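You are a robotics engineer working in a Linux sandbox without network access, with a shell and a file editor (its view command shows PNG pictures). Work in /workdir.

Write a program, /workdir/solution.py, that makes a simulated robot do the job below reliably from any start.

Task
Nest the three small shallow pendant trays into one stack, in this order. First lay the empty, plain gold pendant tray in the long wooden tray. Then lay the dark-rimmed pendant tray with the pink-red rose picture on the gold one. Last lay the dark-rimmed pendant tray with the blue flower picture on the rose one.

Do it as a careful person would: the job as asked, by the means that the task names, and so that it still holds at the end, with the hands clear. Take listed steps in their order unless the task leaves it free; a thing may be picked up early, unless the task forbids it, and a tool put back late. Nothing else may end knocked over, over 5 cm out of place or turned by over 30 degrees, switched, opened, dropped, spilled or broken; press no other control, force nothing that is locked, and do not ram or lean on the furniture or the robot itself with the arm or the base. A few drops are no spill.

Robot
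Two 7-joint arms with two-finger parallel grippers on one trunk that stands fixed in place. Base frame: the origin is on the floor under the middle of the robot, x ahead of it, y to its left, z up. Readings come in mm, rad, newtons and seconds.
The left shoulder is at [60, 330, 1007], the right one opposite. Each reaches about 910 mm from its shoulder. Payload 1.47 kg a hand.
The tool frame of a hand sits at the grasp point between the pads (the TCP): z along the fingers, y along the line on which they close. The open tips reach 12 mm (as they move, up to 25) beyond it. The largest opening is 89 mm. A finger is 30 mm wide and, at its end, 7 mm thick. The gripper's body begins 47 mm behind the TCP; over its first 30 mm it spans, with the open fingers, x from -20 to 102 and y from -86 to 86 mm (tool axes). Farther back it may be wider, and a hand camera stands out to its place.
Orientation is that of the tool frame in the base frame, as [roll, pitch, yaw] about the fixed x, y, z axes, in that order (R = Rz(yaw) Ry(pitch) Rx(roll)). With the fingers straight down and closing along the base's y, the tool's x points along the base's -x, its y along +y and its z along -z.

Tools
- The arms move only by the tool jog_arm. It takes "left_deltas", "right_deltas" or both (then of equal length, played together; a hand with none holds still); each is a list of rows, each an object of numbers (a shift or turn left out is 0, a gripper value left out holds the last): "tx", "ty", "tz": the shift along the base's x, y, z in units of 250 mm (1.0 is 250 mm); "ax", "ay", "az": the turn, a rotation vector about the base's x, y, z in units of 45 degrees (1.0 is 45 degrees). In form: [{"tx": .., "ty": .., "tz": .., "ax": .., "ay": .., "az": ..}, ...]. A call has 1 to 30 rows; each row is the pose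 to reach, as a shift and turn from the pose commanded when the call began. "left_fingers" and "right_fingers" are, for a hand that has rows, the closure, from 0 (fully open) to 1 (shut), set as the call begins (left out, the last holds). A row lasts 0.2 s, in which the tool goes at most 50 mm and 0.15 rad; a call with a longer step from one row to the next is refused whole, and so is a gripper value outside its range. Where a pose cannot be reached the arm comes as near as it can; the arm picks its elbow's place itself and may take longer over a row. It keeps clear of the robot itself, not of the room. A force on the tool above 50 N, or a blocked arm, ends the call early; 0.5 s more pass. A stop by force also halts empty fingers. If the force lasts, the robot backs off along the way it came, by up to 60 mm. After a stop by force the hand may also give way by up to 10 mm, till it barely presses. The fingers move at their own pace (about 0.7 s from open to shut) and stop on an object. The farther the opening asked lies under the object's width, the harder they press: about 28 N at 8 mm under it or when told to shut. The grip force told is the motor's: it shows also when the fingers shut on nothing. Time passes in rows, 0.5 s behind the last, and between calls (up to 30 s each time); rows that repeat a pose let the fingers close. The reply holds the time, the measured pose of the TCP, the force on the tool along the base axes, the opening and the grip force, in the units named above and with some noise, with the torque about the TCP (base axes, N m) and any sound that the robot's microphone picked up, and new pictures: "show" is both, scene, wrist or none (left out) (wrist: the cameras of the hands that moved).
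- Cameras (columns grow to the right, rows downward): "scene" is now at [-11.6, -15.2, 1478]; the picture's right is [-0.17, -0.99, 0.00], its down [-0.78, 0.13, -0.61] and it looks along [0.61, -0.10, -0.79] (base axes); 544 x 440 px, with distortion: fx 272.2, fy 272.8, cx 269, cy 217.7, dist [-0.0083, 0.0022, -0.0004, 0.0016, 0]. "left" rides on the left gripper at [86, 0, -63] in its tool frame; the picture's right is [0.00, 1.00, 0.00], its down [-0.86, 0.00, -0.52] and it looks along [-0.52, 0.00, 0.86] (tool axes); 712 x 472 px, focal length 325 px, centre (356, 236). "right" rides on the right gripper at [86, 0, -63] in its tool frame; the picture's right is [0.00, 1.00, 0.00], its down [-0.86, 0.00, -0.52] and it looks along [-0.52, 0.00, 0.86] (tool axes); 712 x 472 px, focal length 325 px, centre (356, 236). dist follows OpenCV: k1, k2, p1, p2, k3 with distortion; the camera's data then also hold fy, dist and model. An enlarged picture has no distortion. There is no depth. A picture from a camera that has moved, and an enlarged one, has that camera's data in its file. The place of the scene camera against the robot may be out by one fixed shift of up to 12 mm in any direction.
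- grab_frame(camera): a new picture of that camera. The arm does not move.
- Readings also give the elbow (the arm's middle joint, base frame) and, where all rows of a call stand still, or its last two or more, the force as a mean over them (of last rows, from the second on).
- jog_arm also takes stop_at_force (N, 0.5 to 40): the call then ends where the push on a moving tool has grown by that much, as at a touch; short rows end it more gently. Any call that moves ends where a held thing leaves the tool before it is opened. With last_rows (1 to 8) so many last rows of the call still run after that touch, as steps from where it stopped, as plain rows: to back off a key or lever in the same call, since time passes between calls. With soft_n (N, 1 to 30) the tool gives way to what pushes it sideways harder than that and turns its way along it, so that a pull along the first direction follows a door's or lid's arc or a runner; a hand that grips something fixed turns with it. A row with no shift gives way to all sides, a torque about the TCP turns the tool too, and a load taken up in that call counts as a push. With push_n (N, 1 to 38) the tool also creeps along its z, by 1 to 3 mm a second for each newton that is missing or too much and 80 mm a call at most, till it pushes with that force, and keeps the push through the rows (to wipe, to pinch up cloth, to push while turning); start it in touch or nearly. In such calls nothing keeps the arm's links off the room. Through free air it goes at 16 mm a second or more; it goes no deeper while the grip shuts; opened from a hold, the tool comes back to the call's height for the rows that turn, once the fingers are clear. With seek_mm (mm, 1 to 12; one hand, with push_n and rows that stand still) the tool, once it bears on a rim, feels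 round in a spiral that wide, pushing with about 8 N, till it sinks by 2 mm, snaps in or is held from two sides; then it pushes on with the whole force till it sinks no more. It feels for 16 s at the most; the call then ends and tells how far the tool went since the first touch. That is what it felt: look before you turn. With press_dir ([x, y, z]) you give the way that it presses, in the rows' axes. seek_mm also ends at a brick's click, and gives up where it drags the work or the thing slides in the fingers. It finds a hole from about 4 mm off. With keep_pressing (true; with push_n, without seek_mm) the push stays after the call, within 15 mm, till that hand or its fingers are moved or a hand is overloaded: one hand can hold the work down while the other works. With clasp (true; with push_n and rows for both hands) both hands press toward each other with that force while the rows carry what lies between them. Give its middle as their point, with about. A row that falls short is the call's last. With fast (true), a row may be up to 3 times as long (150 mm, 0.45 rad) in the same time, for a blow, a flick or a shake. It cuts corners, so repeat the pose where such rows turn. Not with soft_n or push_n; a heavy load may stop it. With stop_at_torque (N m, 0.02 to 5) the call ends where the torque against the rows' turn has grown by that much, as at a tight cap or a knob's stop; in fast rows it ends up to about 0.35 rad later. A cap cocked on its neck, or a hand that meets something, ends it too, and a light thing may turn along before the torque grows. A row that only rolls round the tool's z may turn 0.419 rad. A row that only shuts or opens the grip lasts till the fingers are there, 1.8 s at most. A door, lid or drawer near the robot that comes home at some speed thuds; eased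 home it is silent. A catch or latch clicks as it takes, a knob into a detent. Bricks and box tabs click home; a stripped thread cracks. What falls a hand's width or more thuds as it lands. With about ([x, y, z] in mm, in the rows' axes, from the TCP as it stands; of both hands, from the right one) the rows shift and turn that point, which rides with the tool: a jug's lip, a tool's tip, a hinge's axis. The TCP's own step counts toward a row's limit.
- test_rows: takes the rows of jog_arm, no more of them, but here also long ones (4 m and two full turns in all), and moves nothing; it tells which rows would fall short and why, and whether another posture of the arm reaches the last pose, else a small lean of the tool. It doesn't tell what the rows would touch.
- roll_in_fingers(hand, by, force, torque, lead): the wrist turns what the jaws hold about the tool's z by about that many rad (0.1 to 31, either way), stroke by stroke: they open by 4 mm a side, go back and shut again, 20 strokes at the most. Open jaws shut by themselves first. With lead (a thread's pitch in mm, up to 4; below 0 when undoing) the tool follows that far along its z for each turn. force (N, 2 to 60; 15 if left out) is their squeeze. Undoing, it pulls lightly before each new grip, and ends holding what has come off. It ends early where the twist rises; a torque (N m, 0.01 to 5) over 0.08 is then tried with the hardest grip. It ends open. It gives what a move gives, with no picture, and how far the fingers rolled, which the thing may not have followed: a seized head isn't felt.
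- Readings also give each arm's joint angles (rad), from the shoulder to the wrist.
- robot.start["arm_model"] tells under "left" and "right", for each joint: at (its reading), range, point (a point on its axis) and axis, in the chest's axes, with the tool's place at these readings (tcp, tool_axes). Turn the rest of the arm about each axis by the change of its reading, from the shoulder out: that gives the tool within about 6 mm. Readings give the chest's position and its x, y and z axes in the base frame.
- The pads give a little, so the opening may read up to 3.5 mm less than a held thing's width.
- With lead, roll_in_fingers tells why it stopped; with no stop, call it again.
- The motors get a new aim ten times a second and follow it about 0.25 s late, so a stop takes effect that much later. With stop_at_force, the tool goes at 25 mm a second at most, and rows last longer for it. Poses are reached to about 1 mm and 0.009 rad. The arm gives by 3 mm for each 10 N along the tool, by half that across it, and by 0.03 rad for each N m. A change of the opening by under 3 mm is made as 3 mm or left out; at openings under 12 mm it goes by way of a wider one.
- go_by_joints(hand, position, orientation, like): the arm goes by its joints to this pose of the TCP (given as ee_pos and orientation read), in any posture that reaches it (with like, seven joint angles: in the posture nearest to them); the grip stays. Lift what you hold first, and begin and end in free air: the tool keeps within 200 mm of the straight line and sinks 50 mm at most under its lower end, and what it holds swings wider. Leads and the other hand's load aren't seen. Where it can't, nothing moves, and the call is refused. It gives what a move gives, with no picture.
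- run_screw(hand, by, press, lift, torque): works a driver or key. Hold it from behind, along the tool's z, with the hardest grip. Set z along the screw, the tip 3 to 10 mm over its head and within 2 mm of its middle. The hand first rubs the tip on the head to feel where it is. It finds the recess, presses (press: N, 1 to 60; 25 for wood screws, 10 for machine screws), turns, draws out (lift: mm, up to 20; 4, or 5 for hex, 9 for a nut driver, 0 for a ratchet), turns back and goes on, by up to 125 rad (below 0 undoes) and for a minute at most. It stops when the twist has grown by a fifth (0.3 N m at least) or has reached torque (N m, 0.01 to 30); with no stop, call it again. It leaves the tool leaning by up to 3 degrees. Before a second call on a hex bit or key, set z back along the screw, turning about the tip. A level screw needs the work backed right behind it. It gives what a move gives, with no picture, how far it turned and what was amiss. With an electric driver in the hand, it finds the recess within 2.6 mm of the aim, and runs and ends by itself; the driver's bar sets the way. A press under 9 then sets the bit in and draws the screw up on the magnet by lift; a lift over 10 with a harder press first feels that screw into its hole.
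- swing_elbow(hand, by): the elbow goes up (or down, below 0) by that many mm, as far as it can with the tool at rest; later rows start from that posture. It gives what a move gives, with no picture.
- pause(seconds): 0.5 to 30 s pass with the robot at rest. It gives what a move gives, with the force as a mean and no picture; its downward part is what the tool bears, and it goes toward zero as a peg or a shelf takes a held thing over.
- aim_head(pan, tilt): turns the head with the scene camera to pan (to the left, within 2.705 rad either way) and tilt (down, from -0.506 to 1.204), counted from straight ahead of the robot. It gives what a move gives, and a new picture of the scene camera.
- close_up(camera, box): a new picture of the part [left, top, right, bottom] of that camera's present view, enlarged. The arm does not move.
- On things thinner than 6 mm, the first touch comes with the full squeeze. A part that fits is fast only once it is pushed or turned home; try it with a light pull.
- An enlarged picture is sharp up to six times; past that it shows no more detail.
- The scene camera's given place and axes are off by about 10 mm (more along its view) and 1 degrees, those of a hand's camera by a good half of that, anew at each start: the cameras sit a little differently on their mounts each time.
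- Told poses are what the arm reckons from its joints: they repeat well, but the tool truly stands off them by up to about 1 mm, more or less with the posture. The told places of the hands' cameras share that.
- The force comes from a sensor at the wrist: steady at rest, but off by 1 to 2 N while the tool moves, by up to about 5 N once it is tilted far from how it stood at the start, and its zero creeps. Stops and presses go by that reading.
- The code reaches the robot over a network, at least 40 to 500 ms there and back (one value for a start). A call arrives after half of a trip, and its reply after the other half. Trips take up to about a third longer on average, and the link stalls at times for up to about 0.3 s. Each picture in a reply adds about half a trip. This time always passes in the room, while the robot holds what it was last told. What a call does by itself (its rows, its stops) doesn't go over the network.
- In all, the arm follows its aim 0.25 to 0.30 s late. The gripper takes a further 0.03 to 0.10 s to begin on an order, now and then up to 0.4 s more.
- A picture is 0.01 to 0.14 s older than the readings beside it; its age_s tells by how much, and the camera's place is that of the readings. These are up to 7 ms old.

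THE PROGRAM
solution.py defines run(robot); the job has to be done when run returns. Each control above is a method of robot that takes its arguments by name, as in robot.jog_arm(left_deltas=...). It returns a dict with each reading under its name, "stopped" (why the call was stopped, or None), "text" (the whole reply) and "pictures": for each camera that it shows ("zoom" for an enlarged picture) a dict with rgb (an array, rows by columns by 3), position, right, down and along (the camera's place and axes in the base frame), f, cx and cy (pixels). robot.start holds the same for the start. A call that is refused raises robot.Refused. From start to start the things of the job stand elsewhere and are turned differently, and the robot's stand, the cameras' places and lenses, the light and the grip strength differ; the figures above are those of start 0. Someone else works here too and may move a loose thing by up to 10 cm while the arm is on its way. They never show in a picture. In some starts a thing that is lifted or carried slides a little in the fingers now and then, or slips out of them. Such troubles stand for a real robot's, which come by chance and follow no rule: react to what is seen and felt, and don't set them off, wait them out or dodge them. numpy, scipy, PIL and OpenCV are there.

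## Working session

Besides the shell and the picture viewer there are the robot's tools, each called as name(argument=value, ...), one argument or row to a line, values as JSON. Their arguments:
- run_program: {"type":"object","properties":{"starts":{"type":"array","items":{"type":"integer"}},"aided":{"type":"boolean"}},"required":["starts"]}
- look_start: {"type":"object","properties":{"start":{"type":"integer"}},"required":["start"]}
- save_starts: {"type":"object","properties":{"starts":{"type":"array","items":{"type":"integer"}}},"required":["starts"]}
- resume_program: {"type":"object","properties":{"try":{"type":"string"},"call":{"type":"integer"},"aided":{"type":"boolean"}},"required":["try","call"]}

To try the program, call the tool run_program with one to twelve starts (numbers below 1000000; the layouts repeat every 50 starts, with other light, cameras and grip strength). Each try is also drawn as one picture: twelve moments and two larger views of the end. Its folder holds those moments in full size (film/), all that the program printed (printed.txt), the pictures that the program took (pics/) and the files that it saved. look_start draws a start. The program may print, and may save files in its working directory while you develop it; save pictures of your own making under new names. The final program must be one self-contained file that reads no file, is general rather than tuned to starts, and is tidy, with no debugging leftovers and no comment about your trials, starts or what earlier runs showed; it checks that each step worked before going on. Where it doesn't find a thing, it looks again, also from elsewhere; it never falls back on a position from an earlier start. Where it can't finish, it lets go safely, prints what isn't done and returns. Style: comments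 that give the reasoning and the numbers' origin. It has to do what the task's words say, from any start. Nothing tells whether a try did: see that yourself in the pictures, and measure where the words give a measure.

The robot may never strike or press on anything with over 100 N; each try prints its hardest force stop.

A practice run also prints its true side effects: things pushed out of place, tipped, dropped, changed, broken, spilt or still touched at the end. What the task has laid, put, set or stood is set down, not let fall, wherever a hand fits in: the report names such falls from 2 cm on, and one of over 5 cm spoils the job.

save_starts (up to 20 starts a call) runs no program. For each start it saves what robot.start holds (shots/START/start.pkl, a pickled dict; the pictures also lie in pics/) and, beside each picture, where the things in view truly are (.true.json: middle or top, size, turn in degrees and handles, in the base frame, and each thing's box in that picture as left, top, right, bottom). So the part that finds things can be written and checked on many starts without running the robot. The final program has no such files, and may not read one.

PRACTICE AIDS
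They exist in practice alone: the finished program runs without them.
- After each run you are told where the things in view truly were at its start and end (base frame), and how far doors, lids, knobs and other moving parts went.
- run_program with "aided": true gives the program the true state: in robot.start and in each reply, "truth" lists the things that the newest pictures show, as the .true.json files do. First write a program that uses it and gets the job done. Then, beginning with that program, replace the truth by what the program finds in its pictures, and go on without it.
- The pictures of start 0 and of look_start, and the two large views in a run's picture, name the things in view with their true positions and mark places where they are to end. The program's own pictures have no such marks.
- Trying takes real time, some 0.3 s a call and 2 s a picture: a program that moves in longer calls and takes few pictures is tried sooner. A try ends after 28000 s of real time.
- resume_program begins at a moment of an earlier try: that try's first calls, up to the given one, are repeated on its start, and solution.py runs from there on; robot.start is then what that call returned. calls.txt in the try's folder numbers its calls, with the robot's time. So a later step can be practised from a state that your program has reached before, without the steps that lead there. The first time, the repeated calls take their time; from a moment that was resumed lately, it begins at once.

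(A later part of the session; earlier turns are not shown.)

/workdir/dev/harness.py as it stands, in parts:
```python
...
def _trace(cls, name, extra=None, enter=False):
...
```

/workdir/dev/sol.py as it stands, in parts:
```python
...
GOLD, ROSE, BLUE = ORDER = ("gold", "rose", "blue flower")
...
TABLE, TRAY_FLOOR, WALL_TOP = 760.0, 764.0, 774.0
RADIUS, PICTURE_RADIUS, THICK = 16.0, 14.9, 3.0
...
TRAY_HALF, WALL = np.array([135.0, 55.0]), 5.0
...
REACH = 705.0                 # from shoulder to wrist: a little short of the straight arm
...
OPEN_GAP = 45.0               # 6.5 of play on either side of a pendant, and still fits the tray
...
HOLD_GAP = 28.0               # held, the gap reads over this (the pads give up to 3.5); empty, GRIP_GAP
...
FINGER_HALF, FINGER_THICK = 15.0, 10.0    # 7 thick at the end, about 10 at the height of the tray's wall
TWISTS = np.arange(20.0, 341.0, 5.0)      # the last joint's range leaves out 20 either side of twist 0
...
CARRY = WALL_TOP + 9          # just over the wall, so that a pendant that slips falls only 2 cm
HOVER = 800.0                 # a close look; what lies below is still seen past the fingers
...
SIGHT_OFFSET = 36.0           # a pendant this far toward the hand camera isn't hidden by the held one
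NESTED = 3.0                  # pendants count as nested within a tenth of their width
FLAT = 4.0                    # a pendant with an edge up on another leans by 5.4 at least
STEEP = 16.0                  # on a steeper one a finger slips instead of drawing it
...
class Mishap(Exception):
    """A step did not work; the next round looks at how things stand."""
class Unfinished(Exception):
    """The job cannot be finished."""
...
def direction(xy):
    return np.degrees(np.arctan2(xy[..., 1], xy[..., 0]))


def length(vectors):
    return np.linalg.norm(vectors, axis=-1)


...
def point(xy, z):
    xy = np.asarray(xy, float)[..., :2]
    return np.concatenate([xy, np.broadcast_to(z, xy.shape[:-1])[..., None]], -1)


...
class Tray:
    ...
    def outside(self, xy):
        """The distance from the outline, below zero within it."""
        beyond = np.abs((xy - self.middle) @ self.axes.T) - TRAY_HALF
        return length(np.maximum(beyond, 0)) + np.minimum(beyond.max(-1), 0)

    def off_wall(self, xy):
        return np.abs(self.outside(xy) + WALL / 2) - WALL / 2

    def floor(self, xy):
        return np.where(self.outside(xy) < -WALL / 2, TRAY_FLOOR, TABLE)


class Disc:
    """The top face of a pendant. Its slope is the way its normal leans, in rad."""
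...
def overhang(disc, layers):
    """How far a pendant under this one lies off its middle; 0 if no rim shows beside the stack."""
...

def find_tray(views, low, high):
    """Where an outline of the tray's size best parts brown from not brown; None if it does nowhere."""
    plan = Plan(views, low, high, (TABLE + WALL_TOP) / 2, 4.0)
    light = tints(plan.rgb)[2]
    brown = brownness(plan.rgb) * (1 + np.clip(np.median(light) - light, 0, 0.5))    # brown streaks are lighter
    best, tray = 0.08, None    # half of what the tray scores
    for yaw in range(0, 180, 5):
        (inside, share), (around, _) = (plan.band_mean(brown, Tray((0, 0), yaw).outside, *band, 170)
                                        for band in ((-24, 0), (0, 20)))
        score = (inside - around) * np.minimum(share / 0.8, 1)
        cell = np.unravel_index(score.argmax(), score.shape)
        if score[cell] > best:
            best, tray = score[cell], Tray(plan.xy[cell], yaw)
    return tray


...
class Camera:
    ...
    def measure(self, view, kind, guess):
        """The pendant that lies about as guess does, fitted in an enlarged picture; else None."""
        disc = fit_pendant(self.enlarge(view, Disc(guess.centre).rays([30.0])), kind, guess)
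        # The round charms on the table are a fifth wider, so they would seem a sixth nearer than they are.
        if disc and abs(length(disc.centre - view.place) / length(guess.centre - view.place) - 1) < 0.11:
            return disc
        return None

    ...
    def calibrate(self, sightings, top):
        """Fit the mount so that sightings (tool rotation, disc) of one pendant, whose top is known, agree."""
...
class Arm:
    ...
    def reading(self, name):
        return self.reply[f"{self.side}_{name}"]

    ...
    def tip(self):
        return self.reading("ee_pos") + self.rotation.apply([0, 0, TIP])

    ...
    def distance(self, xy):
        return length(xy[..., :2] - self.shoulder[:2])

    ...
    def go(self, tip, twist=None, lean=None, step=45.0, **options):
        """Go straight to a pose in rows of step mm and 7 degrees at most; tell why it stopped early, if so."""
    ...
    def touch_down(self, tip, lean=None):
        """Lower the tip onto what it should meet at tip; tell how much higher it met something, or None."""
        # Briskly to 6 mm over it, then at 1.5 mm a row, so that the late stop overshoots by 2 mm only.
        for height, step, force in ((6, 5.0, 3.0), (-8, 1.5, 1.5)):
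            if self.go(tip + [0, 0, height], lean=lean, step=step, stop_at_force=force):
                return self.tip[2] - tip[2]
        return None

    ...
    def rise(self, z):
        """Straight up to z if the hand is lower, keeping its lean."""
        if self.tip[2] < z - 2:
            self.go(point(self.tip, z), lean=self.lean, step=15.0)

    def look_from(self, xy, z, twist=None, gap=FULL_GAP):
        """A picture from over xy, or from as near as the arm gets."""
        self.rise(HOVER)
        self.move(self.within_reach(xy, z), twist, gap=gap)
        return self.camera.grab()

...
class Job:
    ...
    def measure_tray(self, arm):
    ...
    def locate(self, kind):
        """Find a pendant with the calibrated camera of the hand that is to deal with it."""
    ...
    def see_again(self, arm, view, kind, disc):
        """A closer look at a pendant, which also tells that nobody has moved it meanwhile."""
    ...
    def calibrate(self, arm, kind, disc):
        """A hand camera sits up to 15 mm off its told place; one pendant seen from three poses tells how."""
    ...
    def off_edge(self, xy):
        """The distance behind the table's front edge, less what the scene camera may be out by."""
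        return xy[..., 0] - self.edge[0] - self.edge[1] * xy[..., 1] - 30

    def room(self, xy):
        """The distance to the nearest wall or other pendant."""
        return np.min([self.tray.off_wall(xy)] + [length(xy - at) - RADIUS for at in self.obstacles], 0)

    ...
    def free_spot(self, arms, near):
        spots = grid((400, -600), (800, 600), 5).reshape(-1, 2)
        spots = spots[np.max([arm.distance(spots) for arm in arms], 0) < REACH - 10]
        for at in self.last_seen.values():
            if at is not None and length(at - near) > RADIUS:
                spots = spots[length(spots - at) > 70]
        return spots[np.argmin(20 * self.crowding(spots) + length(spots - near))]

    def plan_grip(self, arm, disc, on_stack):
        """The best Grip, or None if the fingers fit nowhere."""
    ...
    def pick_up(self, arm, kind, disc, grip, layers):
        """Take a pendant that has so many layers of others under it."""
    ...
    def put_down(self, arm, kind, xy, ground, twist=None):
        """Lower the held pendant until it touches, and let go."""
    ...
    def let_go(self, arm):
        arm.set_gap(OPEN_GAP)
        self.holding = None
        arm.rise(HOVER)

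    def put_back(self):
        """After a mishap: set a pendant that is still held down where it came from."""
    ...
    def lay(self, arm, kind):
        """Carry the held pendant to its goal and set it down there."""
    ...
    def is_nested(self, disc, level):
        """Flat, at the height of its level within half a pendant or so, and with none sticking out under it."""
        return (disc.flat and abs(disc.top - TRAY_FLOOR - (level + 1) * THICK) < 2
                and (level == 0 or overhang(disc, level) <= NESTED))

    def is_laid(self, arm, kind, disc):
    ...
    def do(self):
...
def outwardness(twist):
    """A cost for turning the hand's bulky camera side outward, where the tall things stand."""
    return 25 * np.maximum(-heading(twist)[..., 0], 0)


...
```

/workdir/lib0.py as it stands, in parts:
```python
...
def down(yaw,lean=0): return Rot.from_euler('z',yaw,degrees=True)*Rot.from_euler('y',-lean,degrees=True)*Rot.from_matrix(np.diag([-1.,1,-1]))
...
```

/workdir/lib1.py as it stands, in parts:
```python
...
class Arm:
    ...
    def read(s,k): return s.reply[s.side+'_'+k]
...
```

```bash
cd /workdir && cat dev/sol.py | sed -n 521,1100p
```

```text
        """Lower the tip onto what it should meet at tip; tell how much higher it met something, or None."""
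        # Briskly to 6 mm over it, then at 1.5 mm a row, so that the late stop overshoots by 2 mm only.
        for height, step, force in ((6, 5.0, 3.0), (-8, 1.5, 1.5)):
            if self.go(tip + [0, 0, height], lean=lean, step=step, stop_at_force=force):
                return self.tip[2] - tip[2]
        return None

    def set_gap(self, gap):
        self.jog([{"tz": 0.0}], gap)

    def rise(self, z):
        """Straight up to z if the hand is lower, keeping its lean."""
        if self.tip[2] < z - 2:
            self.go(point(self.tip, z), lean=self.lean, step=15.0)

    def look_from(self, xy, z, twist=None, gap=FULL_GAP):
        """A picture from over xy, or from as near as the arm gets."""
        self.rise(HOVER)
        self.move(self.within_reach(xy, z), twist, gap=gap)
        return self.camera.grab()

    def home(self):
        """To the parking place, in the posture with the elbow up and the arm in one upright plane."""
        tip = PARK * [1, self.sign, 1]
        attitude = self.attitude(tip, 40, UPRIGHT)
        bearing = np.radians(direction(tip - self.shoulder))
        posture = [-self.sign * bearing, -0.1, 0, 2.0, 0, 1.25, self.sign * np.radians(40 - 180)]
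        try:
            self.reply = self.robot.go_by_joints(
                hand=self.side, position=(tip - attitude.apply([0, 0, TIP])).tolist(),
                orientation=attitude.as_euler("xyz").tolist(), like=[float(angle) for angle in posture])
        except self.robot.Refused:
            self.go(tip, 40)
        self.parked = True

    def park(self):
        if not self.parked:
            self.rise(HOVER)
            self.go(self.within_reach(self.tip[:2], max(self.tip[2], LOOK)), gap=FULL_GAP)
            self.go(PARK * [1, self.sign, 1], 40)
            self.home()


# ---------------------------------------------------------------- the job

class Job:
    def __init__(self, robot):
        self.robot = robot
        self.arms = [Arm(robot, "left"), Arm(robot, "right")]
        self.scene = Camera(robot, "scene")
        self.last_seen = {}         # kind -> place
        self.obstacles = []         # other pendants near the one in question
        self.tray = self.edge = None
        self.tray_known = False     # measured by a hand camera, with no mishap since
        self.level = 0              # how many pendants lie as they should
        self.set_down = set()       # those that a hand has let go of at their goal
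        self.holding = None         # (arm, where its pendant lay) while one is in the fingers
        self.tries = []             # where the pendant whose turn it is lay at each go at it

    # ---- finding things

    def survey(self, tilt=0.75):
        """Find all with the scene camera. Its places can be 35 mm out, so they only tell the hands where to look."""
        for arm in self.arms:
            arm.park()
        view = View(self.robot.aim_head(pan=0.0, tilt=tilt)["pictures"]["scene"])
        low, high = np.array([400.0, -700.0]), np.array([980.0, 700.0])    # all that the arms can get at
        tiles = [self.scene.enlarge(view, point(grid((low[0], y - 270), (high[0], y + 270), 20), TABLE))
                 for y in (0, 470, -470)]
        plan = Plan(tiles, low, high, TABLE + THICK, 2.0)
        self.edge = find_front_edge(plan)
        self.tray, self.tray_known = find_tray(tiles, low, high), False
        for kind in ORDER:
            blobs = [xy for _, xy in find_blobs(plan, kind)]
            proven = (xy for xy in blobs if self.scene.measure(view, kind, Disc(point(xy, TABLE + THICK))))
            self.last_seen[kind] = next(proven, blobs[0] if blobs else None)

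    def survey_tray(self):
        for tilt in (0.75, 0.9, 0.6):
            self.survey(tilt)
            if self.tray:
                return
        raise Unfinished("the wooden tray is not to be seen")

    def measure_tray(self, arm):
        for _ in range(3):
            near, twist = self.tray.middle, arm.twist
            view = arm.look_from(near + 50 * heading(arm.camera_side(near, twist)), SURVEY)
            tray = find_tray([view], near - 280, near + 280)
            if tray is None:
                self.survey_tray()
                continue
            self.tray = refine_tray(view, tray)
            if length(self.tray.middle - near) < 45:    # else part of it may have been out of view
                self.tray_known = True
                return
        raise Mishap("the hand camera does not find the wooden tray")

    def places_to_look(self, kind):
        if self.last_seen[kind] is not None:
            yield self.last_seen[kind]
        self.survey_tray()
        if self.last_seen[kind] is not None:
            yield self.last_seen[kind]
        for y in (450, 150, -150, -450):    # then the whole front of the table, a hand's view at a time
            yield np.array([self.edge[0] + 130, y])

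    def locate(self, kind):
        """Find a pendant with the calibrated camera of the hand that is to deal with it."""
        for xy in self.places_to_look(kind):
            # It may lie farther off, or lean so that it shows only from another side.
            outlook, other_outlooks = (LOOK, None), [(SURVEY, 60), (LOOK, 180), (LOOK, 290)]
            for _ in range(10):
                arm = self.take_arm(xy)
                view = arm.look_from(xy, *outlook)
                disc = arm.camera.search(view, kind, xy, 170)
                if disc is None:
                    if not other_outlooks:
                        break
                    outlook = other_outlooks.pop(0)
                    continue
                settled = outlook[0] == LOOK and length(disc.xy - xy) < 40 and self.arm_for(disc.xy) is arm
                xy = self.last_seen[kind] = disc.xy
                outlook = LOOK, None
                if settled and not arm.camera.calibrated:
                    self.calibrate(arm, kind, disc)
                elif settled:
                    self.note_obstacles(view, kind, xy)
                    return arm, disc
        raise Unfinished(f"the {kind} pendant is not to be found")

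    def note_obstacles(self, view, kind, xy):
        plan = Plan([view], xy - 200, xy + 200, TRAY_FLOOR, 2.0)
        self.obstacles = [at for other in ORDER if other != kind for score, at in find_blobs(plan, other)
                          if score > 0.4 and length(at - xy) > RADIUS]
        if self.level and length(self.goal() - xy) > RADIUS / 2:    # the stack may be half hidden
            self.obstacles.append(self.goal())

    def see_again(self, arm, view, kind, disc):
        """A closer look at a pendant, which also tells that nobody has moved it meanwhile."""
        seen = arm.camera.measure(view, kind, disc)
        if seen is None and disc.tilt > STEEP:    # from close by, that may be seen edge on
            return disc
        if seen is None or length(seen.xy - disc.xy) > 6:
            raise Mishap(f"the {kind} pendant is not where it was seen")
        return seen

    def calibrate(self, arm, kind, disc):
        """A hand camera sits up to 15 mm off its told place; one pendant seen from three poses tells how."""
        sightings = [(arm.rotation, disc)]
        for height, twist in ((LOOK, 105), (HOVER, 65), (LOOK, 25)):
            seen = arm.camera.search(arm.look_from(disc.xy, height, twist), kind, disc.xy, 30)
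            if seen:
                sightings.append((arm.rotation, seen))
        if len(sightings) < 3:
            return
        if not self.tray_known and self.tray.off_wall(disc.xy) < 70:    # too near to tell what it lies on
            self.measure_tray(arm)
        layers = self.level + 1 if kind in self.set_down else 1
        lean = 0 if disc.flat else RADIUS * np.sin(length(disc.slope))
        arm.camera.calibrate(sightings, self.tray.floor(disc.xy) + layers * THICK + lean)
        self.tray_known = False

    # ---- choosing hands and places

    def goal(self):
        """Where the pendant whose turn it is has to go."""
        if self.level:
            return self.last_seen[ORDER[self.level - 1]]
        # On the tray's middle line, with room for the hand at either end; for both arms if it can be.
        spots = self.tray.middle + np.arange(-70, 71, 5)[:, None] * self.tray.axes[0]
        distances = np.array([arm.distance(spots) for arm in self.arms])
        cost = (100 * np.maximum(distances.min(0) - REACH + 10, 0) + 200 * (distances.max(0) > REACH - 5)
                + np.maximum(distances.min(0) - REACH + 40, 0) + np.maximum(distances.max(0) - REACH + 40, 0) / 2
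                + length(spots - self.tray.middle) / 20 + 10 * np.maximum(-self.off_edge(spots), 0))
        return spots[cost.argmin()]

    def arm_for(self, xy):
        """One that reaches both the place and the goal, else the nearer."""
        goal = self.goal()
        return min(self.arms, key=lambda arm: (max(arm.distance(xy), arm.distance(goal)) > REACH,
                                               arm.distance(xy) + 60 * arm.parked * (arm.distance(xy) < REACH)))

    def take_arm(self, xy):
        """The arm for this place, with the other out of its way."""
        arm = self.arm_for(xy)
        for other in self.arms:
            if other is not arm:
                other.park()
        return arm

    def off_edge(self, xy):
        """The distance behind the table's front edge, less what the scene camera may be out by."""
        return xy[..., 0] - self.edge[0] - self.edge[1] * xy[..., 1] - 30

    def room(self, xy):
        """The distance to the nearest wall or other pendant."""
        return np.min([self.tray.off_wall(xy)] + [length(xy - at) - RADIUS for at in self.obstacles], 0)

    def crowding(self, xy):
        """By how much a place lacks room for the open fingers at any twist (36 mm) and some to spare."""
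        return np.maximum(42 - np.minimum(self.room(xy), self.off_edge(xy) + RADIUS), 0)

    def free_spot(self, arms, near):
        spots = grid((400, -600), (800, 600), 5).reshape(-1, 2)
        spots = spots[np.max([arm.distance(spots) for arm in arms], 0) < REACH - 10]
        for at in self.last_seen.values():
            if at is not None and length(at - near) > RADIUS:
                spots = spots[length(spots - at) > 70]
        return spots[np.argmin(20 * self.crowding(spots) + length(spots - near))]

    def plan_grip(self, arm, disc, on_stack):
        """The best Grip, or None if the fingers fit nowhere."""
        choices = []
        for twist in TWISTS:
            side = arm.camera_side(disc.xy, twist)
            axes = heading(np.array([side, side + 90]))
            # The two places that the jaws meet have to be about level. The eyelet has to stay out of the jaws
            # if the pendant lies flat, as the pads then get only its top edge and it would turn out of them.
            cocked = disc.tilt * heading(skew(side, direction(disc.slope)))[1]
            awry = skew(side, disc.eyelet)
            if cocked > 8 or (disc.flat and awry > 40):
                continue
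            gap = OPEN_GAP if awry <= 40 else WIDE_GAP
            sweep = grid((-FINGER_HALF, RADIUS), (FINGER_HALF, gap / 2 + FINGER_THICK), 3).reshape(-1, 2)
            sweep = np.r_[sweep, -sweep] @ axes
            # Gripping off the fingers' middle keeps them from a wall; their pads end 13 from it.
            for shift in np.arange(-6, 7, 1.5) if disc.flat else np.arange(-12, 13, 1.5):
                tip = disc.xy + shift * axes[0]
                room = 10 if on_stack else self.room(tip + sweep).min()
                if room >= 2 and arm.distance(tip) <= REACH + 5:
                    cost = max(awry, 15) + 2 * cocked + 2 * max(7 - room, 0) ** 2 + shift ** 2 / 2 + outwardness(twist)
                    choices.append((cost, Grip(tip, twist, gap, self.tray.floor(tip + sweep).max())))
        return min(choices, key=lambda choice: choice[0])[1] if choices else None

    # ---- handling

    def pick_up(self, arm, kind, disc, grip, layers):
        """Take a pendant that has so many layers of others under it."""
        arm.move(arm.within_reach(grip.tip, LOOK), grip.twist)
        seen = self.see_again(arm, arm.look_from(grip.tip, HOVER, grip.twist, grip.gap), kind, disc)
        tip = grip.tip + seen.xy - disc.xy
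        if disc.flat and not layers:    # the pads end 1.7 over the fingertips, so these have to be on the ground
            early = arm.touch_down(point(tip, grip.floor - OPEN_TIPS))
            if early is None or abs(early) > 2:
                raise Mishap("the fingers did not come down beside the pendant")
        else:                           # and at this height the pads miss a pendant below
            arm.move(point(tip, grip.floor + layers * THICK - 0.5), step=2.0, stop_at_force=2.0)
        arm.set_gap(GRIP_GAP)
        self.holding = arm, tip
        self.set_down -= set(ORDER[self.level:])
        self.carry(arm, kind, tip, step=8.0)

    def carry(self, arm, kind, xy, twist=None, step=25.0):
        stopped = arm.go(point(xy, CARRY), twist, step=step)
        self.last_seen[kind] = arm.tip[:2]
        if arm.reading("finger_gap") < HOLD_GAP:
            self.holding = None
            raise Mishap(f"the {kind} pendant is not in the fingers")
        if stopped or length(arm.tip[:2] - xy) > 6:
            raise Mishap(stopped or "the hand fell short")

    def put_down(self, arm, kind, xy, ground, twist=None):
        """Lower the held pendant until it touches, and let go."""
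        self.carry(arm, kind, xy, twist)
        early = arm.touch_down(point(xy, ground))
        if arm.reading("finger_gap") < HOLD_GAP:
            self.holding = None
            raise Mishap(f"the {kind} pendant is not in the fingers")
        if early is None or early > 7:    # a wall stands 10 over the tray's floor
            raise Mishap(f"there is no ground for the {kind} pendant")
        self.let_go(arm)

    def let_go(self, arm):
        arm.set_gap(OPEN_GAP)
        self.holding = None
        arm.rise(HOVER)

    def put_back(self):
        """After a mishap: set a pendant that is still held down where it came from."""
        if self.holding:
            arm, xy = self.holding
            arm.rise(CARRY)
            arm.go(point(xy, CARRY), step=25.0)
            self.last_seen[ORDER[self.level]] = arm.tip[:2]
            arm.touch_down(point(arm.tip, self.tray.floor(xy)))
            self.let_go(arm)

    def plan_slide(self, arm, disc):
        """The way to draw a pendant, as (goal, lean of the hand, its twists at both ends of the way)."""
        goals = disc.xy + grid((-200, -200), (200, 200), 4).reshape(-1, 2)
        goals = goals[length(goals - disc.xy) > 15]
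        paths = disc.xy + (goals - disc.xy)[:, None] * np.linspace(0.1, 1, 25)[:, None]
        reach = REACH if arm.distance(disc.xy) < REACH else REACH - 30
        uphill = length(heading(direction(goals - disc.xy)) - heading(direction(disc.slope)))
        cost = (3 * np.maximum(arm.distance(goals) - reach, 0) + 6 * self.crowding(goals) + length(goals - disc.xy)
                + 3 * disc.tilt * uphill)
        cost[self.room(paths).min(1) < min(self.room(disc.xy), RADIUS + 5) - 0.5] = np.inf
        if np.isinf(cost.min()):
            raise Unfinished("a pendant is hemmed in")
        goal = goals[cost.argmin()]
        way = direction(goal - disc.xy)
        touch = disc.at(DISH_TOUCH * heading(way))
        # The hand leans the way it goes if it can, with its camera on the raised side; leaning toward the
        # shoulder is also what lets it reach a far pendant.
        for angle, turn in sorted(((angle, turn) for angle in range(25, 51, 5) for turn in range(-90, 91, 10)),
                                  key=lambda choice: 3 * choice[0] + abs(choice[1])):
            toward, (cos, sin) = heading(way + turn), heading(angle)
            ends = np.array([touch[:2], goal + DISH_HOOK * heading(way)]) - FINGER_HALF * cos * toward
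            twists = (way + turn + 180 - arm.camera_side(ends, 0)) % 360
            # The raised part of the fingers' end has to pass over the wall, and over a leaning pendant.
            end_face = touch + grid((0, -7), (30, 7), 2).reshape(-1, 2) @ [point(-cos * toward, sin),
                                                                          point(heading(way + turn + 90), 0)]
            on_wall = (self.tray.off_wall(end_face[:, :2]) < 3) & (end_face[:, 2] < WALL_TOP + 2)
            if (not on_wall.any() and angle > disc.tilt * heading(way + turn - direction(disc.slope))[0] + 8
                    and arm.distance(ends + WRIST * sin * toward).max() < REACH - 20
                    and np.abs(twists - 180).max() <= 160):
                return goal, angle * toward, twists
        raise Unfinished("a pendant is out of reach")

    def slide(self, arm, kind, disc):
        """Draw a pendant to where it can be gripped, with an edge of the shut, leaning fingers in its dish."""
        goal, lean, twists = self.plan_slide(arm, disc)
        way = heading(direction(goal - disc.xy))
        cos, sin = heading(length(lean))
        to_tip = FINGER_HALF * point(-cos * heading(direction(lean)), sin)
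        start = disc.at(DISH_TOUCH * way) + to_tip
        arm.move(arm.within_reach(disc.xy, LOOK), twists[0], gap=FULL_GAP)
        arm.move(start + [0, 0, 45], twists[0], lean)
        start[:2] += self.see_again(arm, arm.camera.grab(), kind, disc).xy - disc.xy
        arm.move(start + [0, 0, 25], lean=lean, gap=0.0)
        early = arm.touch_down(start, lean)
        if early is None or early > 7:
            raise Mishap("the finger did not come down in the pendant")
        self.set_down -= set(ORDER[self.level:])
        self.last_seen[kind] = goal
        # The rim is only 0.5 high and needs a steady push; from about 5 N the light wooden tray would come along.
        # A leaning pendant is drawn slowly, so that the push can follow it down.
        arm.go(point(goal + DISH_HOOK * way + to_tip[:2], arm.tip[2]), twists[1], lean,
               step=3.0 if disc.flat else 1.5, push_n=2.0, press_dir=[0, 0, -1])
        arm.rise(arm.tip[2] + 40)

    def nudge(self, arm, kind, disc):
        """Push a steep pendant off the wall or the stack, with shut fingers that pass just over that."""
        way = direction(disc.slope)
        # From behind the eyelet, till the fingers' face is past where the pendant's middle was.
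        start, end = disc.xy - np.outer([EYELET_AT + EYELET_RADIUS + 5 + FINGER_THICK, 3], heading(way))
        over_wall = self.tray.off_wall(np.linspace(start, end, 20)).min() < FINGER_HALF + 5
        height = (WALL_TOP if over_wall else TRAY_FLOOR + self.level * THICK) + 0.5    # shut, the tips are 1 short
        twist = TWISTS[np.argmin(skew(arm.camera_side(start, TWISTS), way + 90) + outwardness(TWISTS))]
        arm.move(arm.within_reach(start, LOOK), twist)
        arm.move(point(start, HOVER), gap=0.0)
        arm.move(point(start, height), step=3.0, stop_at_force=2.0)
        self.set_down -= set(ORDER[self.level:])
        arm.go(point(end, height), step=2.0, stop_at_force=2.0)

    def lay(self, arm, kind):
        """Carry the held pendant to its goal and set it down there."""
        goal, ground = self.goal(), TRAY_FLOOR + self.level * THICK
        # Along the tray if it can be: that leaves most room for the fingers, and all eyelets out of their way.
        sides = arm.camera_side(goal, TWISTS)
        overreach = np.maximum(arm.distance(goal - SIGHT_OFFSET * heading(sides)) - REACH - 5, 0)
        twist = TWISTS[np.argmin(np.maximum(skew(sides, self.tray.yaw), 10) + outwardness(TWISTS)
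                                 + np.abs(TWISTS - arm.twist) / 6 + 20 * overreach)]
        if self.level:
            goal = self.sight(arm, kind, goal, twist)
        self.put_down(arm, kind, goal, ground, twist)
        self.set_down.add(kind)

    def sight(self, arm, kind, goal, twist):
        """Where the tip has to go to nest the held pendant. Seen in one picture, the two share all errors."""
        below = ORDER[self.level - 1]
        for _ in range(3):
            stand = goal - SIGHT_OFFSET * heading(arm.camera_side(goal, twist))
            self.carry(arm, kind, stand, twist)
            view = arm.camera.grab()
            target = arm.camera.search(view, below, goal, 110, TRAY_FLOOR + self.level * THICK)
            if target is None or arm.distance(target.xy) > REACH + 5:
                break
            moved, goal = length(target.xy - goal) > 8, target.xy
            self.last_seen[below] = goal
            if moved:
                continue
            if not self.is_nested(target, self.level - 1):
                break
            held = arm.camera.measure(view, kind, Disc(arm.tip + [0, 0, THICK]))
            return goal - (held.xy - arm.tip[:2] if held else 0)
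        spot = self.free_spot([arm], self.holding[1])
        self.put_down(arm, kind, spot, self.tray.floor(spot))
        self.level -= 1
        raise Mishap(f"the {below} pendant does not lie as it was laid")

    # ---- the rounds

    def is_nested(self, disc, level):
        """Flat, at the height of its level within half a pendant or so, and with none sticking out under it."""
        return (disc.flat and abs(disc.top - TRAY_FLOOR - (level + 1) * THICK) < 2
                and (level == 0 or overhang(disc, level) <= NESTED))

    def is_laid(self, arm, kind, disc):
        close = self.see_again(arm, arm.look_from(disc.xy, HOVER), kind, disc)
        self.last_seen[kind] = close.xy
        # The look from higher up is coarser, but shows the far side of the stack better.
        if not self.is_nested(close, self.level) or (self.level and overhang(disc, self.level) > 2 * NESTED):
            return False
        self.measure_tray(arm)
        return self.tray.outside(close.xy) < -WALL - OPEN_GAP / 2 - FINGER_THICK

    def round(self):
        kind = ORDER[self.level]
        arm, disc = self.locate(kind)
        if kind in self.set_down and self.is_laid(arm, kind, disc):
            self.level += 1
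            return
        if not self.tray_known:
            self.measure_tray(arm)
        # Flat on top of the stack, it is taken without those below.
        on_stack = (self.level > 0 and disc.flat and length(disc.xy - self.goal()) < RADIUS
                    and disc.top > TRAY_FLOOR + 1.5 * THICK)
        # What has left a pendant lying as it lay is not tried for ever: grips take turns with other means.
        self.tries = [at for at in self.tries if length(at - disc.xy) < 3] + [disc.xy]
        grip = self.plan_grip(arm, disc, on_stack) if len(self.tries) % 3 else None
        if grip is None:
            loosen = self.nudge if disc.tilt > STEEP and len(self.tries) % 2 else self.slide
            loosen(arm, kind, disc)
            return
        self.pick_up(arm, kind, disc, grip, self.level if on_stack else 0)
        if disc.flat and arm.distance(self.goal()) <= REACH:
            self.lay(arm, kind)
        else:    # for the other hand, or to be gripped anew once it lies flat
            spot = self.free_spot(self.arms if disc.flat else [arm], disc.xy)
            self.put_down(arm, kind, spot, self.tray.floor(spot))

    def do(self):
        for arm in self.arms:
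            arm.home()
        self.survey_tray()
        for _ in range(ROUNDS):
            try:
                self.round()
            except (Mishap, self.robot.Refused) as mishap:
                print(f"Looking again: {mishap}")
                self.put_back()
                self.tray_known = False
            if self.level == len(ORDER):
                return
        raise Unfinished("too many steps went wrong")


def outwardness(twist):
    """A cost for turning the hand's bulky camera side outward, where the tall things stand."""
    return 25 * np.maximum(-heading(twist)[..., 0], 0)


def run(robot):
    job = Job(robot)
    try:
        job.do()
        print("The three pendant trays are nested in the wooden tray.")
    except Unfinished as reason:
        print(f"Not finished, as {reason}. Still to be laid: {', '.join(ORDER[job.level:])}.")
    finally:
        job.put_back()
        for arm in job.arms:
            arm.park()
```

```bash
cd /workdir && cat mk.sh dev/harness.py dev/hook_drop.py brief.py lg.py; ls; ls runs
```

```text
#!/bin/sh
# mk.sh [extra hook file]: dev build
cat dev/sol.py dev/harness.py $1 > solution.py


# ======================= development harness (not part of the final file)
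import pickle, functools, traceback, time
_F = open('debug.txt', 'w'); _LOG = []
def dbg(*a): print(*a, file=_F, flush=True)
def _s(x):
    if isinstance(x, Arm): return x.side
    if isinstance(x, Disc): return 'Disc(%s tilt %.1f eye %s)' % (x.centre.round(1), x.tilt, x.eyelet)
    if isinstance(x, Tray): return 'Tray(%s %.1f)' % (x.middle.round(1), x.yaw)
    if isinstance(x, View): return 'view'
    if isinstance(x, Rotation): return 'R'
    if isinstance(x, np.ndarray): return str(x.round(1)) if x.size < 9 else 'arr'
    if isinstance(x, (tuple, list)): return '(' + ', '.join(_s(v) for v in x) + ')'
    if isinstance(x, (float, np.floating)): return '%.1f' % x
    return str(x)
class _Proxy:
    def __init__(s, r): s._r = r; s.start = r.start; s.Refused = r.Refused; s.n = 0; s.truth = {}
    def __getattr__(s, name):
        def call(**k):
            try: r = getattr(s._r, name)(**k)
            except s._r.Refused as e: dbg('   REFUSED', name, str(e)[:300]); raise
            s.n += 1
            for t in r.get('truth') or []: s.truth[t['name']] = t
            if r.get('pictures'): _LOG.append((s.n, name, k.get('camera'), {n: {a: (cv2.imencode('.png', b)[1] if a == 'rgb' else b) for a, b in p.items()} for n, p in r['pictures'].items()}, r.get('truth')))
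            if name in ('jog_arm', 'go_by_joints'):
                side = k.get('hand') or ('left' if 'left_deltas' in k else 'right')
                R = Rotation.from_euler('xyz', r[side + '_orientation']); tip = r[side + '_ee_pos'] + R.apply([0, 0, TIP])
                dbg('      #%d' % s.n, side[0], 't%.0f' % r['time_s'], len(k.get(side + '_deltas', [])), tip.round(1), 'F', r[side + '_force'], 'gap', r[side + '_finger_gap'], 'q', np.round(r[side + '_joint angles'], 1).tolist(), (r['stopped'] or '')[:80], *[l[:110] for l in r['text'].split('\n') if 'reach' in l or 'sound' in l or 'heard' in l])
            return r
        return call
def _trace(cls, name, extra=None, enter=False):
    f = getattr(cls, name) if cls else globals()[name]
    @functools.wraps(f)
    def g(*a, **k):
        args = _s(a[1:] if cls else a)
        if enter: dbg('>>', name, args)
        try: r = f(*a, **k)
        except Exception as e: dbg('!!', name, repr(e)); raise
        if not enter or r is not None or extra: dbg('  ' if enter else '    ', name, '' if enter else args, '->', _s(r), extra(a[0]) if extra else '')
        return r
    setattr(cls, name, g) if cls else globals().__setitem__(name, g)
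def _truth(job):
    out = []
    for n, t in job.robot.truth.items():
        if 'pendant' in n and 'centre' in t and 'yaw' in t: out.append('%s %s z%d t%d e%d' % (n[:4], (np.array(t['centre'][:2]) - 4 * heading(t['yaw'] + 90)).round(1), t['foot_top_z'][1], t['tilt'], (t['yaw'] + 90) % 360))
        if n == 'work tray': out.append('tray %s %s' % (t['top'], t['yaw']))
    return ' TRUE ' + '; '.join(out) if out else ''
_trace(Job, 'survey', lambda j: _s([j.tray, j.edge, *j.last_seen.values()]) + _truth(j), True)
_trace(Job, 'measure_tray', lambda j: _s(j.tray) + _truth(j), True)
_trace(Job, 'locate', lambda j: 'obst ' + _s(j.obstacles) + _truth(j), True)
for _n in ('pick_up', 'slide', 'nudge', 'lay', 'sight', 'put_down', 'is_laid', 'calibrate'): _trace(Job, _n, None, True)
for _n in ('plan_grip', 'plan_slide', 'is_nested', 'free_spot'): _trace(Job, _n)
_trace(Camera, 'measure', lambda c: '#%d' % c.robot.n); _trace(Camera, 'calibrate', lambda c: '%s %s' % (c.mount[:3].round(1), np.degrees(c.mount[3:]).round(2)))
_trace(Arm, 'touch_down'); _trace(None, 'overhang')
_run = run
def run(robot):
    t0 = time.process_time()
    try: _run(_Proxy(robot))
    except Exception: dbg(traceback.format_exc()); raise
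    finally: dbg('cpu', round(time.process_time() - t0, 1)); pickle.dump(_LOG, open('log.pkl', 'wb'))

# ---- dev hook: drop each pendant a few times near the wall / the stack
ROUNDS = 120
_lay = Job.lay
_drops = {}
_rng = None
def _lay_drop(self, arm, kind):
    global _rng
    if _rng is None: _rng = np.random.default_rng(int(abs(self.tray.middle[0] * 1000)) % 100000)
    if _drops.get(kind, 0) >= NDROP: return _lay(self, arm, kind)
    _drops[kind] = _drops.get(kind, 0) + 1
    for _ in range(2000):
        if self.level and _rng.random() < 0.02 * STACK_SHARE:
            xy = self.goal() + heading(_rng.uniform(0, 360)) * _rng.uniform(5, 40)
        else:
            xy = self.tray.middle + _rng.uniform(-170, 170, 2)
            if not -2.5 - DROP_BAND < self.tray.outside(xy) < 3: continue
        if arm.distance(xy) < REACH - 5 and self.off_edge(xy) > 10: break
    self.carry(arm, kind, xy, float(np.clip(arm.twist + _rng.uniform(-60, 60), 20, 340)))
    dbg('DROP', kind, xy.round(1), 'outside %.1f' % self.tray.outside(xy), 'to goal %.1f' % length(xy - self.goal()))
    arm.set_gap(OPEN_GAP); self.holding = None
    raise Mishap('dropped on purpose')
Job.lay = _lay_drop
NDROP, DROP_BAND, STACK_SHARE = 3, 18, 1.5
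import sys,re
for d in sys.argv[1:]:
    print('=====',d)
    last=None
    for l in open('runs/%s/debug.txt'%d):
        l=l.rstrip()
        if l.startswith('      #'): last=l.split()[0]; continue
        if l.startswith('   locate') or l.startswith('   measure_tray'):
            m=re.search(r'tray \[([^\]]*)\] (\S+?);?( |$)',l.split('TRUE')[-1]) if 'TRUE' in l else None
            head=l.split('TRUE')[0].replace('  ',' ').replace('locate -> ','').replace('measure_tray -> None','')
            head=re.sub(r'obst.*','',head)
            tr=''
            if 'TRUE' in l:
                parts=l.split('TRUE')[1].split(';')
                tr=' '.join(p.strip().replace('.0','').replace(', 764','') for p in parts if p.strip().startswith('tray') or (l.startswith('   locate') and p.strip()[:4]==kind))
            print(last,head.strip(),'|',tr)
        elif l.startswith('>> locate'): kind={'g':'empt','r':'rose','b':'blue'}[l[11]]
        elif l.startswith('DROP') or l.startswith('!!') : print('   ',l[:110])
        elif 'plan_grip' in l or 'plan_slide' in l: print('   ',l.split()[0],l.split('->')[1][:90])
        elif l.startswith('>> put_down') or l.startswith('>> nudge') or l.startswith('   is_laid'): print('   ',l[3:80])
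        elif 'touch_down' in l: print('     td',l.split('->')[1])
        elif 'overhang' in l and not l.strip().endswith(' 0.0'): print('     overhang',l.split('->')[1])
import pickle, cv2, numpy as np, importlib.util, sys
spec=importlib.util.spec_from_file_location('s','/workdir/dev/sol.py'); s=importlib.util.module_from_spec(spec); spec.loader.exec_module(s)
def load(run):
    out={}
    for n,call,cam,pics,truth in pickle.load(open('/workdir/runs/%s/log.pkl'%run,'rb')):
        for name,p in pics.items():
            out[n]=dict(p,call=call,cam=cam,truth=truth,png=p['rgb'])
    return out
def pic(L,n):
    p=dict(L[n]); p['rgb']=cv2.imdecode(p['png'],1); return p
def sheet(ims,path,cols=3,w=480):
    ims=[cv2.resize(i,(w,int(w*472/712))) for i in ims]
    while len(ims)%cols: ims.append(np.zeros_like(ims[0]))
    cv2.imwrite(path,np.vstack([np.hstack(ims[i:i+cols]) for i in range(0,len(ims),cols)])[...,::-1])
if __name__=='__main__':
    ims=[]
    for a in sys.argv[1:]:
        run,ns=a.split(':'); L=load(run)
        for n in ns.split(','):
            im=pic(L,int(n))['rgb'].copy(); cv2.putText(im,n,(8,30),0,1,(0,255,0),2); ims.append(im)
    sheet(ims,'/tmp/s.png')
brief.py
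collect.py
data.py
debug.txt
dev
lg.py
lib0.py
lib1.py
mk.sh
mont.py
pics
runs
shots
show.sh
solution.py
start0
stats.py
tab.py
trayset.pkl
trayset.py
v
vis0.py
002_start0
003_start13
004_start13
005_start13
006_start1
006_start13
006_start15
006_start5
007_start1
007_start15
008_start10
008_start14
008_start2
008_start3
008_start4
008_start8
009_start8
010_start0
010_start8
011_start18
011_start4
011_start8
011_start9
012_start4
013_start4
014_start11
014_start12
014_start17
014_start58
```

```bash
cd /workdir && python - <<'E'
import glob,re
for f in sorted(glob.glob('runs/*/debug.txt')):
    out=[];cur=None
    for l in open(f):
        if l.startswith('>> put_down'):
            cur=l.strip()
        elif 'touch_down' in l and cur:
            m=re.match(r'>> put_down \((\w+), ([\w ]+), \[.*?\], ([\d.]+)',cur)
            if m: out.append('%s@%s:%s'%(m.group(2)[0],m.group(3)[:3],l.split('->')[1].strip()))
            cur=None
    print(f[5:-10],' '.join(out))
E
```

```text
009_start8 
010_start0 g@764:-0.1 g@764:-0.4 r@767:0.0 b@770:-0.6 b@764:-0.4
010_start8 g@764:0.3 r@767:0.2 b@770:0.2
011_start18 g@760:-0.2 g@764:-0.6 r@767:0.8 b@760:-0.3 b@760:-0.1 b@770:-0.7
011_start4 g@760:0.1 g@760:0.0 g@760:0.4 g@764:0.3 r@760:0.5 r@767:0.1 b@764:0.7 b@770:-0.1
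011_start8 g@764:0.4 r@760:0.3 r@760:0.3 r@767:0.3 b@764:0.5 b@764:0.5 r@767:-0.2 b@770:0.0
011_start9 g@760:0.1 g@764:0.1 r@767:0.1 b@760:-0.2 b@770:-0.2
012_start4 
013_start4 
014_start11 g@764:-0.9 r@764:0.4 r@760:0.0 r@760:0.2 r@767:-0.5 b@760:-0.2 b@770:-0.6
014_start12 g@760:0.4 g@764:-0.4 g@764:-0.2 r@764:-0.6 r@760:-0.1 r@760:0.2 r@767:-0.6 b@760:0.1 b@764:-0.3
014_start17 g@764:-0.3 g@764:0.0 r@760:-0.1 r@764:-0.2 r@767:-0.4 b@764:-0.5 b@764:3.1 b@770:-0.5
014_start58 g@760:0.0 g@764:0.1 g@764:-0.2 g@764:-0.2 r@760:0.1 g@764:0.4 g@764:0.1 g@764:0.0 g@764:0.3 g@764:0.2 g@764:0.3 g@764:0.1 g@764:-0.1 g@764:0.1 g@764:0.3 g@764:0.1 g@764:0.1 g@764:0.3 g@764:0.1 g@764:0.1 g@764:0.1 g@764:0.2 g@764:0.0 g@764:0.0 g@764:0.2 g@764:-0.1 g@764:6.0 g@764:0.0 r@767:0.1 b@760:0.0 b@764:0.0 b@770:-0.2
```

```bash
cd /workdir && cp dev/sol.py dev/sol_v2.py && python - <<'E'
s=open('dev/sol.py').read()
def rep(a,b,n=1):
    global s
    assert s.count(a)==n,(s.count(a),a)
    s=s.replace(a,b)

# tray helpers
rep('''    def floor(self, xy):
        return np.where(self.outside(xy) < -WALL / 2, TRAY_FLOOR, TABLE)
''','''    def inward(self, xy):
        return direction(self.outside(xy - np.eye(2)) - self.outside(xy + np.eye(2)))

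    def floor(self, xy):
        return np.where(self.outside(xy) < -WALL / 2, TRAY_FLOOR, TABLE)

    def takes_hand(self, xy):
        """Whether the open fingers fit between the walls here."""
        return self.outside(xy) < -WALL - OPEN_GAP / 2 - FINGER_THICK
''')

# state
rep('''        self.tray_known = False     # measured by a hand camera, with no mishap since
''','')
rep('''        self.set_down = set()       # those that a hand has let go of at their goal
''','''        self.set_down = {}          # kind -> where a hand has let go of it at its goal
''')
rep('''        self.tray, self.tray_known = find_tray(tiles, low, high), False
''','''        self.tray = find_tray(tiles, low, high)
''')
rep('''                self.tray_known = True
                return
''','''                return
''')
rep('''        if not self.tray_known and self.tray.off_wall(disc.xy) < 70:''','''        if self.tray.off_wall(disc.xy) < 70:''')
rep('''        arm.camera.calibrate(sightings, self.tray.floor(disc.xy) + layers * THICK + lean)
        self.tray_known = False
''','''        arm.camera.calibrate(sightings, self.tray.floor(disc.xy) + layers * THICK + lean)
''')
rep('''                self.put_back()
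                self.tray_known = False
''','''                self.put_back()
''')
rep('''        self.set_down -= set(ORDER[self.level:])
''','''        self.disturb()
''',3)

# goal keeps clear of the other pendants
rep('''                + length(spots - self.tray.middle) / 20 + 10 * np.maximum(-self.off_edge(spots), 0))
        return spots[cost.argmin()]
''','''                + length(spots - self.tray.middle) / 20 + 10 * np.maximum(-self.off_edge(spots), 0))
        for other in (ROSE, BLUE):
            if self.last_seen[other] is not None:
                cost += 20 * np.maximum(APART - length(spots - self.last_seen[other]), 0)
        return spots[cost.argmin()]
''')
rep('''length(spots - at) > 70]''','''length(spots - at) > APART]''')
rep('''NESTED = 3.0 ''','''APART = 70.0                  # between pendants' middles: leaves room for the open fingers round one of them
NESTED = 3.0 ''')
rep('''        """The distance to the nearest wall or other pendant."""
        return np.min([self.tray.off_wall(xy)] + [length(xy - at) - RADIUS for at in self.obstacles], 0)
''','''        """The distance to the nearest wall or other pendant; 2 less for a pendant, as its eyelet may be anywhere."""
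        return np.min([self.tray.off_wall(xy)] + [length(xy - at) - RADIUS - 2 for at in self.obstacles], 0)
''')

# plan_grip
rep('''        choices = []
        for twist in TWISTS:
''','''        choices, wanted = [], 4 + 3 * len(self.tries)    # room beside the fingers: more after a go that failed
        for twist in TWISTS:
''')
rep('''                room = 10 if on_stack else self.room(tip + sweep).min()
                if room >= 2 and arm.distance(tip) <= REACH + 5:
                    cost = max(awry, 15) + 2 * cocked + 2 * max(7 - room, 0) ** 2 + shift ** 2 / 2 + outwardness(twist)
''','''                room = (self.tray.off_wall if on_stack else self.room)(tip + sweep).min()
                if room >= 2 and arm.distance(tip) <= REACH + 5:
                    cost = (max(awry, 15) + 2 * cocked + 2 * max(wanted - room, 0) ** 2
                            + shift ** 2 / (2 if disc.flat else 6) + outwardness(twist))
''')

# handling
rep('''    # ---- handling

''','''    # ---- handling

    def disturb(self):
        """The pendant whose turn it is no longer lies as it was set down."""
        for kind in ORDER[self.level:]:
            self.set_down.pop(kind, None)

''')
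rep('''    def put_down(self, arm, kind, xy, ground, twist=None):
        """Lower the held pendant until it touches, and let go."""
        self.carry(arm, kind, xy, twist)
        early = arm.touch_down(point(xy, ground))
        if arm.reading("finger_gap") < HOLD_GAP:
            self.holding = None
            raise Mishap(f"the {kind} pendant is not in the fingers")
        if early is None or early > 7:    # a wall stands 10 over the tray's floor
            raise Mishap(f"there is no ground for the {kind} pendant")
        self.let_go(arm)
''','''    def lower(self, arm, kind, xy, ground, twist=None):
        """Lower the held pendant until it touches; tell how much higher than ground that was."""
        self.carry(arm, kind, xy, twist)
        early = arm.touch_down(point(xy, ground))
        self.check_hold(arm, kind)
        if early is None or early > 7:    # a wall stands 10 over the tray's floor
            raise Mishap(f"there is no ground for the {kind} pendant")
        return early

    def set_aside(self, arm, kind, arms):
        """Set the held pendant down in the clear, within reach of these arms."""
        spot = self.free_spot(arms, self.holding[1])
        arm.rise(CARRY)
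        self.lower(arm, kind, spot, self.tray.floor(spot))
        self.let_go(arm)
''')
rep('''    def carry(self, arm, kind, xy, twist=None, step=25.0):
        stopped = arm.go(point(xy, CARRY), twist, step=step)
        self.last_seen[kind] = arm.tip[:2]
        if arm.reading("finger_gap") < HOLD_GAP:
            self.holding = None
            raise Mishap(f"the {kind} pendant is not in the fingers")
''','''    def check_hold(self, arm, kind):
        self.last_seen[kind] = arm.tip[:2]
        if arm.reading("finger_gap") < HOLD_GAP:
            self.holding = None
            raise Mishap(f"the {kind} pendant is not in the fingers")

    def carry(self, arm, kind, xy, twist=None, step=25.0):
        stopped = arm.go(point(xy, CARRY), twist, step=step)
        self.check_hold(arm, kind)
''')
rep('''            raise Unfinished("a pendant is hemmed in")''','''            raise Mishap("a pendant is hemmed in")''')
rep('''        raise Unfinished("a pendant is out of reach")''','''        raise Mishap("a pendant is out of reach")''')
rep('''for turn in range(-90, 91, 10)),''','''for turn in range(-180, 180, 10)),''')
rep('''        """Push a steep pendant off the wall or the stack, with shut fingers that pass just over that."""
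        way = direction(disc.slope)
''','''        """Push a pendant off the wall or the stack, with shut fingers that pass just over that."""
        way = direction(disc.slope) if disc.tilt > FLAT else self.tray.inward(disc.xy)
''')
rep('''        if self.level:
            goal = self.sight(arm, kind, goal, twist)
        self.put_down(arm, kind, goal, ground, twist)
        self.set_down.add(kind)

    def sight(self, arm, kind, goal, twist):
        """Where the tip has to go to nest the held pendant. Seen in one picture, the two share all errors."""
''','''        aim = self.sight(arm, kind, goal, twist) if self.level else goal
        # The touch is good to 1 mm, and comes a pendant's thickness late where one is missing from the stack.
        if aim is not None and (self.lower(arm, kind, aim, ground, twist) > -1.8 or self.level == 0):
            self.let_go(arm)
            self.set_down[kind] = aim
            return
        self.set_aside(arm, kind, [arm])
        self.level -= 1
        self.disturb()
        raise Mishap(f"the {ORDER[self.level]} pendant does not lie as it was laid")

    def sight(self, arm, kind, goal, twist):
        """Where the tip has to go to nest the held pendant, or None if the one below is not fit for that.

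        Seen in one picture, the two pendants share all of the camera's errors.
        """
''')
rep('''            if target is None or arm.distance(target.xy) > REACH + 5:
                break
            moved, goal = length(target.xy - goal) > 8, target.xy
            self.last_seen[below] = goal
            if moved:
                continue
            if not self.is_nested(target, self.level - 1):
                break
            held = arm.camera.measure(view, kind, Disc(arm.tip + [0, 0, THICK]))
            return goal - (held.xy - arm.tip[:2] if held else 0)
        spot = self.free_spot([arm], self.holding[1])
        self.put_down(arm, kind, spot, self.tray.floor(spot))
        self.level -= 1
        raise Mishap(f"the {below} pendant does not lie as it was laid")
''','''            if target is None:
                return None
            moved, goal = length(target.xy - goal) > 8, target.xy
            self.last_seen[below] = goal
            if arm.distance(goal) > REACH + 5 or not self.tray.takes_hand(goal):
                return None
            if not moved:
                held = arm.camera.measure(view, kind, Disc(arm.tip + [0, 0, THICK]))
                return goal - (held.xy - arm.tip[:2] if held else 0) if is_nested(target, self.level - 1) else None
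        return None
''')
a=s.index('    def is_nested(self, disc, level):'); b=s.index('    def do(self):')
s=s[:a]+'''    def is_laid(self, arm, kind, disc):
        close = self.see_again(arm, arm.look_from(disc.xy, HOVER), kind, disc)
        self.last_seen[kind] = close.xy
        if self.level == 0:
            return self.tray.takes_hand(close.xy)
        # Where it was let go, the touch has told what it lies on; elsewhere its height has to tell.
        on_top = length(close.xy - self.set_down[kind]) < 10 or abs(close.top - TRAY_FLOOR - (self.level + 1) * THICK) < 2
        # The look from higher up is coarser, but shows the far side of the stack better.
        return (on_top and self.tray.floor(close.xy) == TRAY_FLOOR and is_nested(close, self.level)
                and overhang(disc, self.level) <= 2 * NESTED)

    def round(self):
        kind = ORDER[self.level]
        arm, disc = self.locate(kind)
        self.measure_tray(arm)    # each time, for it is so light that fingertips on its floor shift it
        if kind in self.set_down and self.is_laid(arm, kind, disc):
            self.level, self.tries = self.level + 1, []
            return
        # What has left a pendant lying as it lay is not tried for ever: grips take turns with other means.
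        self.tries = [at for at in self.tries if length(at - disc.xy) < 3] + [disc.xy]
        if len(self.tries) > 8:
            raise Unfinished(f"the {kind} pendant cannot be got from where it lies")
        # Level on top of the wall, it is treated as if it leaned; on the stack, it is taken without those below.
        perched = disc.flat and self.tray.off_wall(disc.xy) < RADIUS / 2
        disc.flat = disc.flat and not perched
        on_stack = self.level > 0 and disc.flat and length(disc.xy - self.goal()) < RADIUS
        grip = self.plan_grip(arm, disc, on_stack) if len(self.tries) % 3 else None
        if grip is None:
            loosen = self.nudge if perched or (disc.tilt > STEEP and len(self.tries) % 2) else self.slide
            loosen(arm, kind, disc)
            return
        self.pick_up(arm, kind, disc, grip, self.level if on_stack else 0)
        if disc.flat and arm.distance(self.goal()) <= REACH:
            self.lay(arm, kind)
        else:    # for the other hand, or to be gripped anew once it lies flat
            self.set_aside(arm, kind, self.arms if disc.flat else [arm])

'''+s[b:]
rep('''def find_tray(views, low, high):''','''def is_nested(disc, layers):
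    """Whether a pendant lies flat on so many others, with none of them sticking out under it."""
    return layers == 0 or (disc.flat and overhang(disc, layers) <= NESTED)


def find_tray(views, low, high):''')
open('dev/sol.py','w').write(s)

h=open('dev/harness.py').read()
h=h.replace("'put_down'","'lower', 'set_aside'").replace("'plan_slide', 'is_nested', 'free_spot'","'plan_slide', 'free_spot'").replace("_trace(None, 'overhang')","_trace(None, 'overhang'); _trace(None, 'is_nested')")
open('dev/harness.py','w').write(h)
b=open('brief.py').read().replace(">> put_down",">> lower")
open('brief.py','w').write(b)
E
python -c "import ast;ast.parse(open('/workdir/dev/sol.py').read())"; python -m pyflakes dev/sol.py 2>&1 | head; awk 'length>120' dev/sol.py
```

```text
python3.13: No module named pyflakes
    radii = (RADIUS if kind == GOLD else PICTURE_RADIUS) + np.arange(-reach / step - margin, reach / step + margin) * step
        on_top = length(close.xy - self.set_down[kind]) < 10 or abs(close.top - TRAY_FLOOR - (self.level + 1) * THICK) < 2
```

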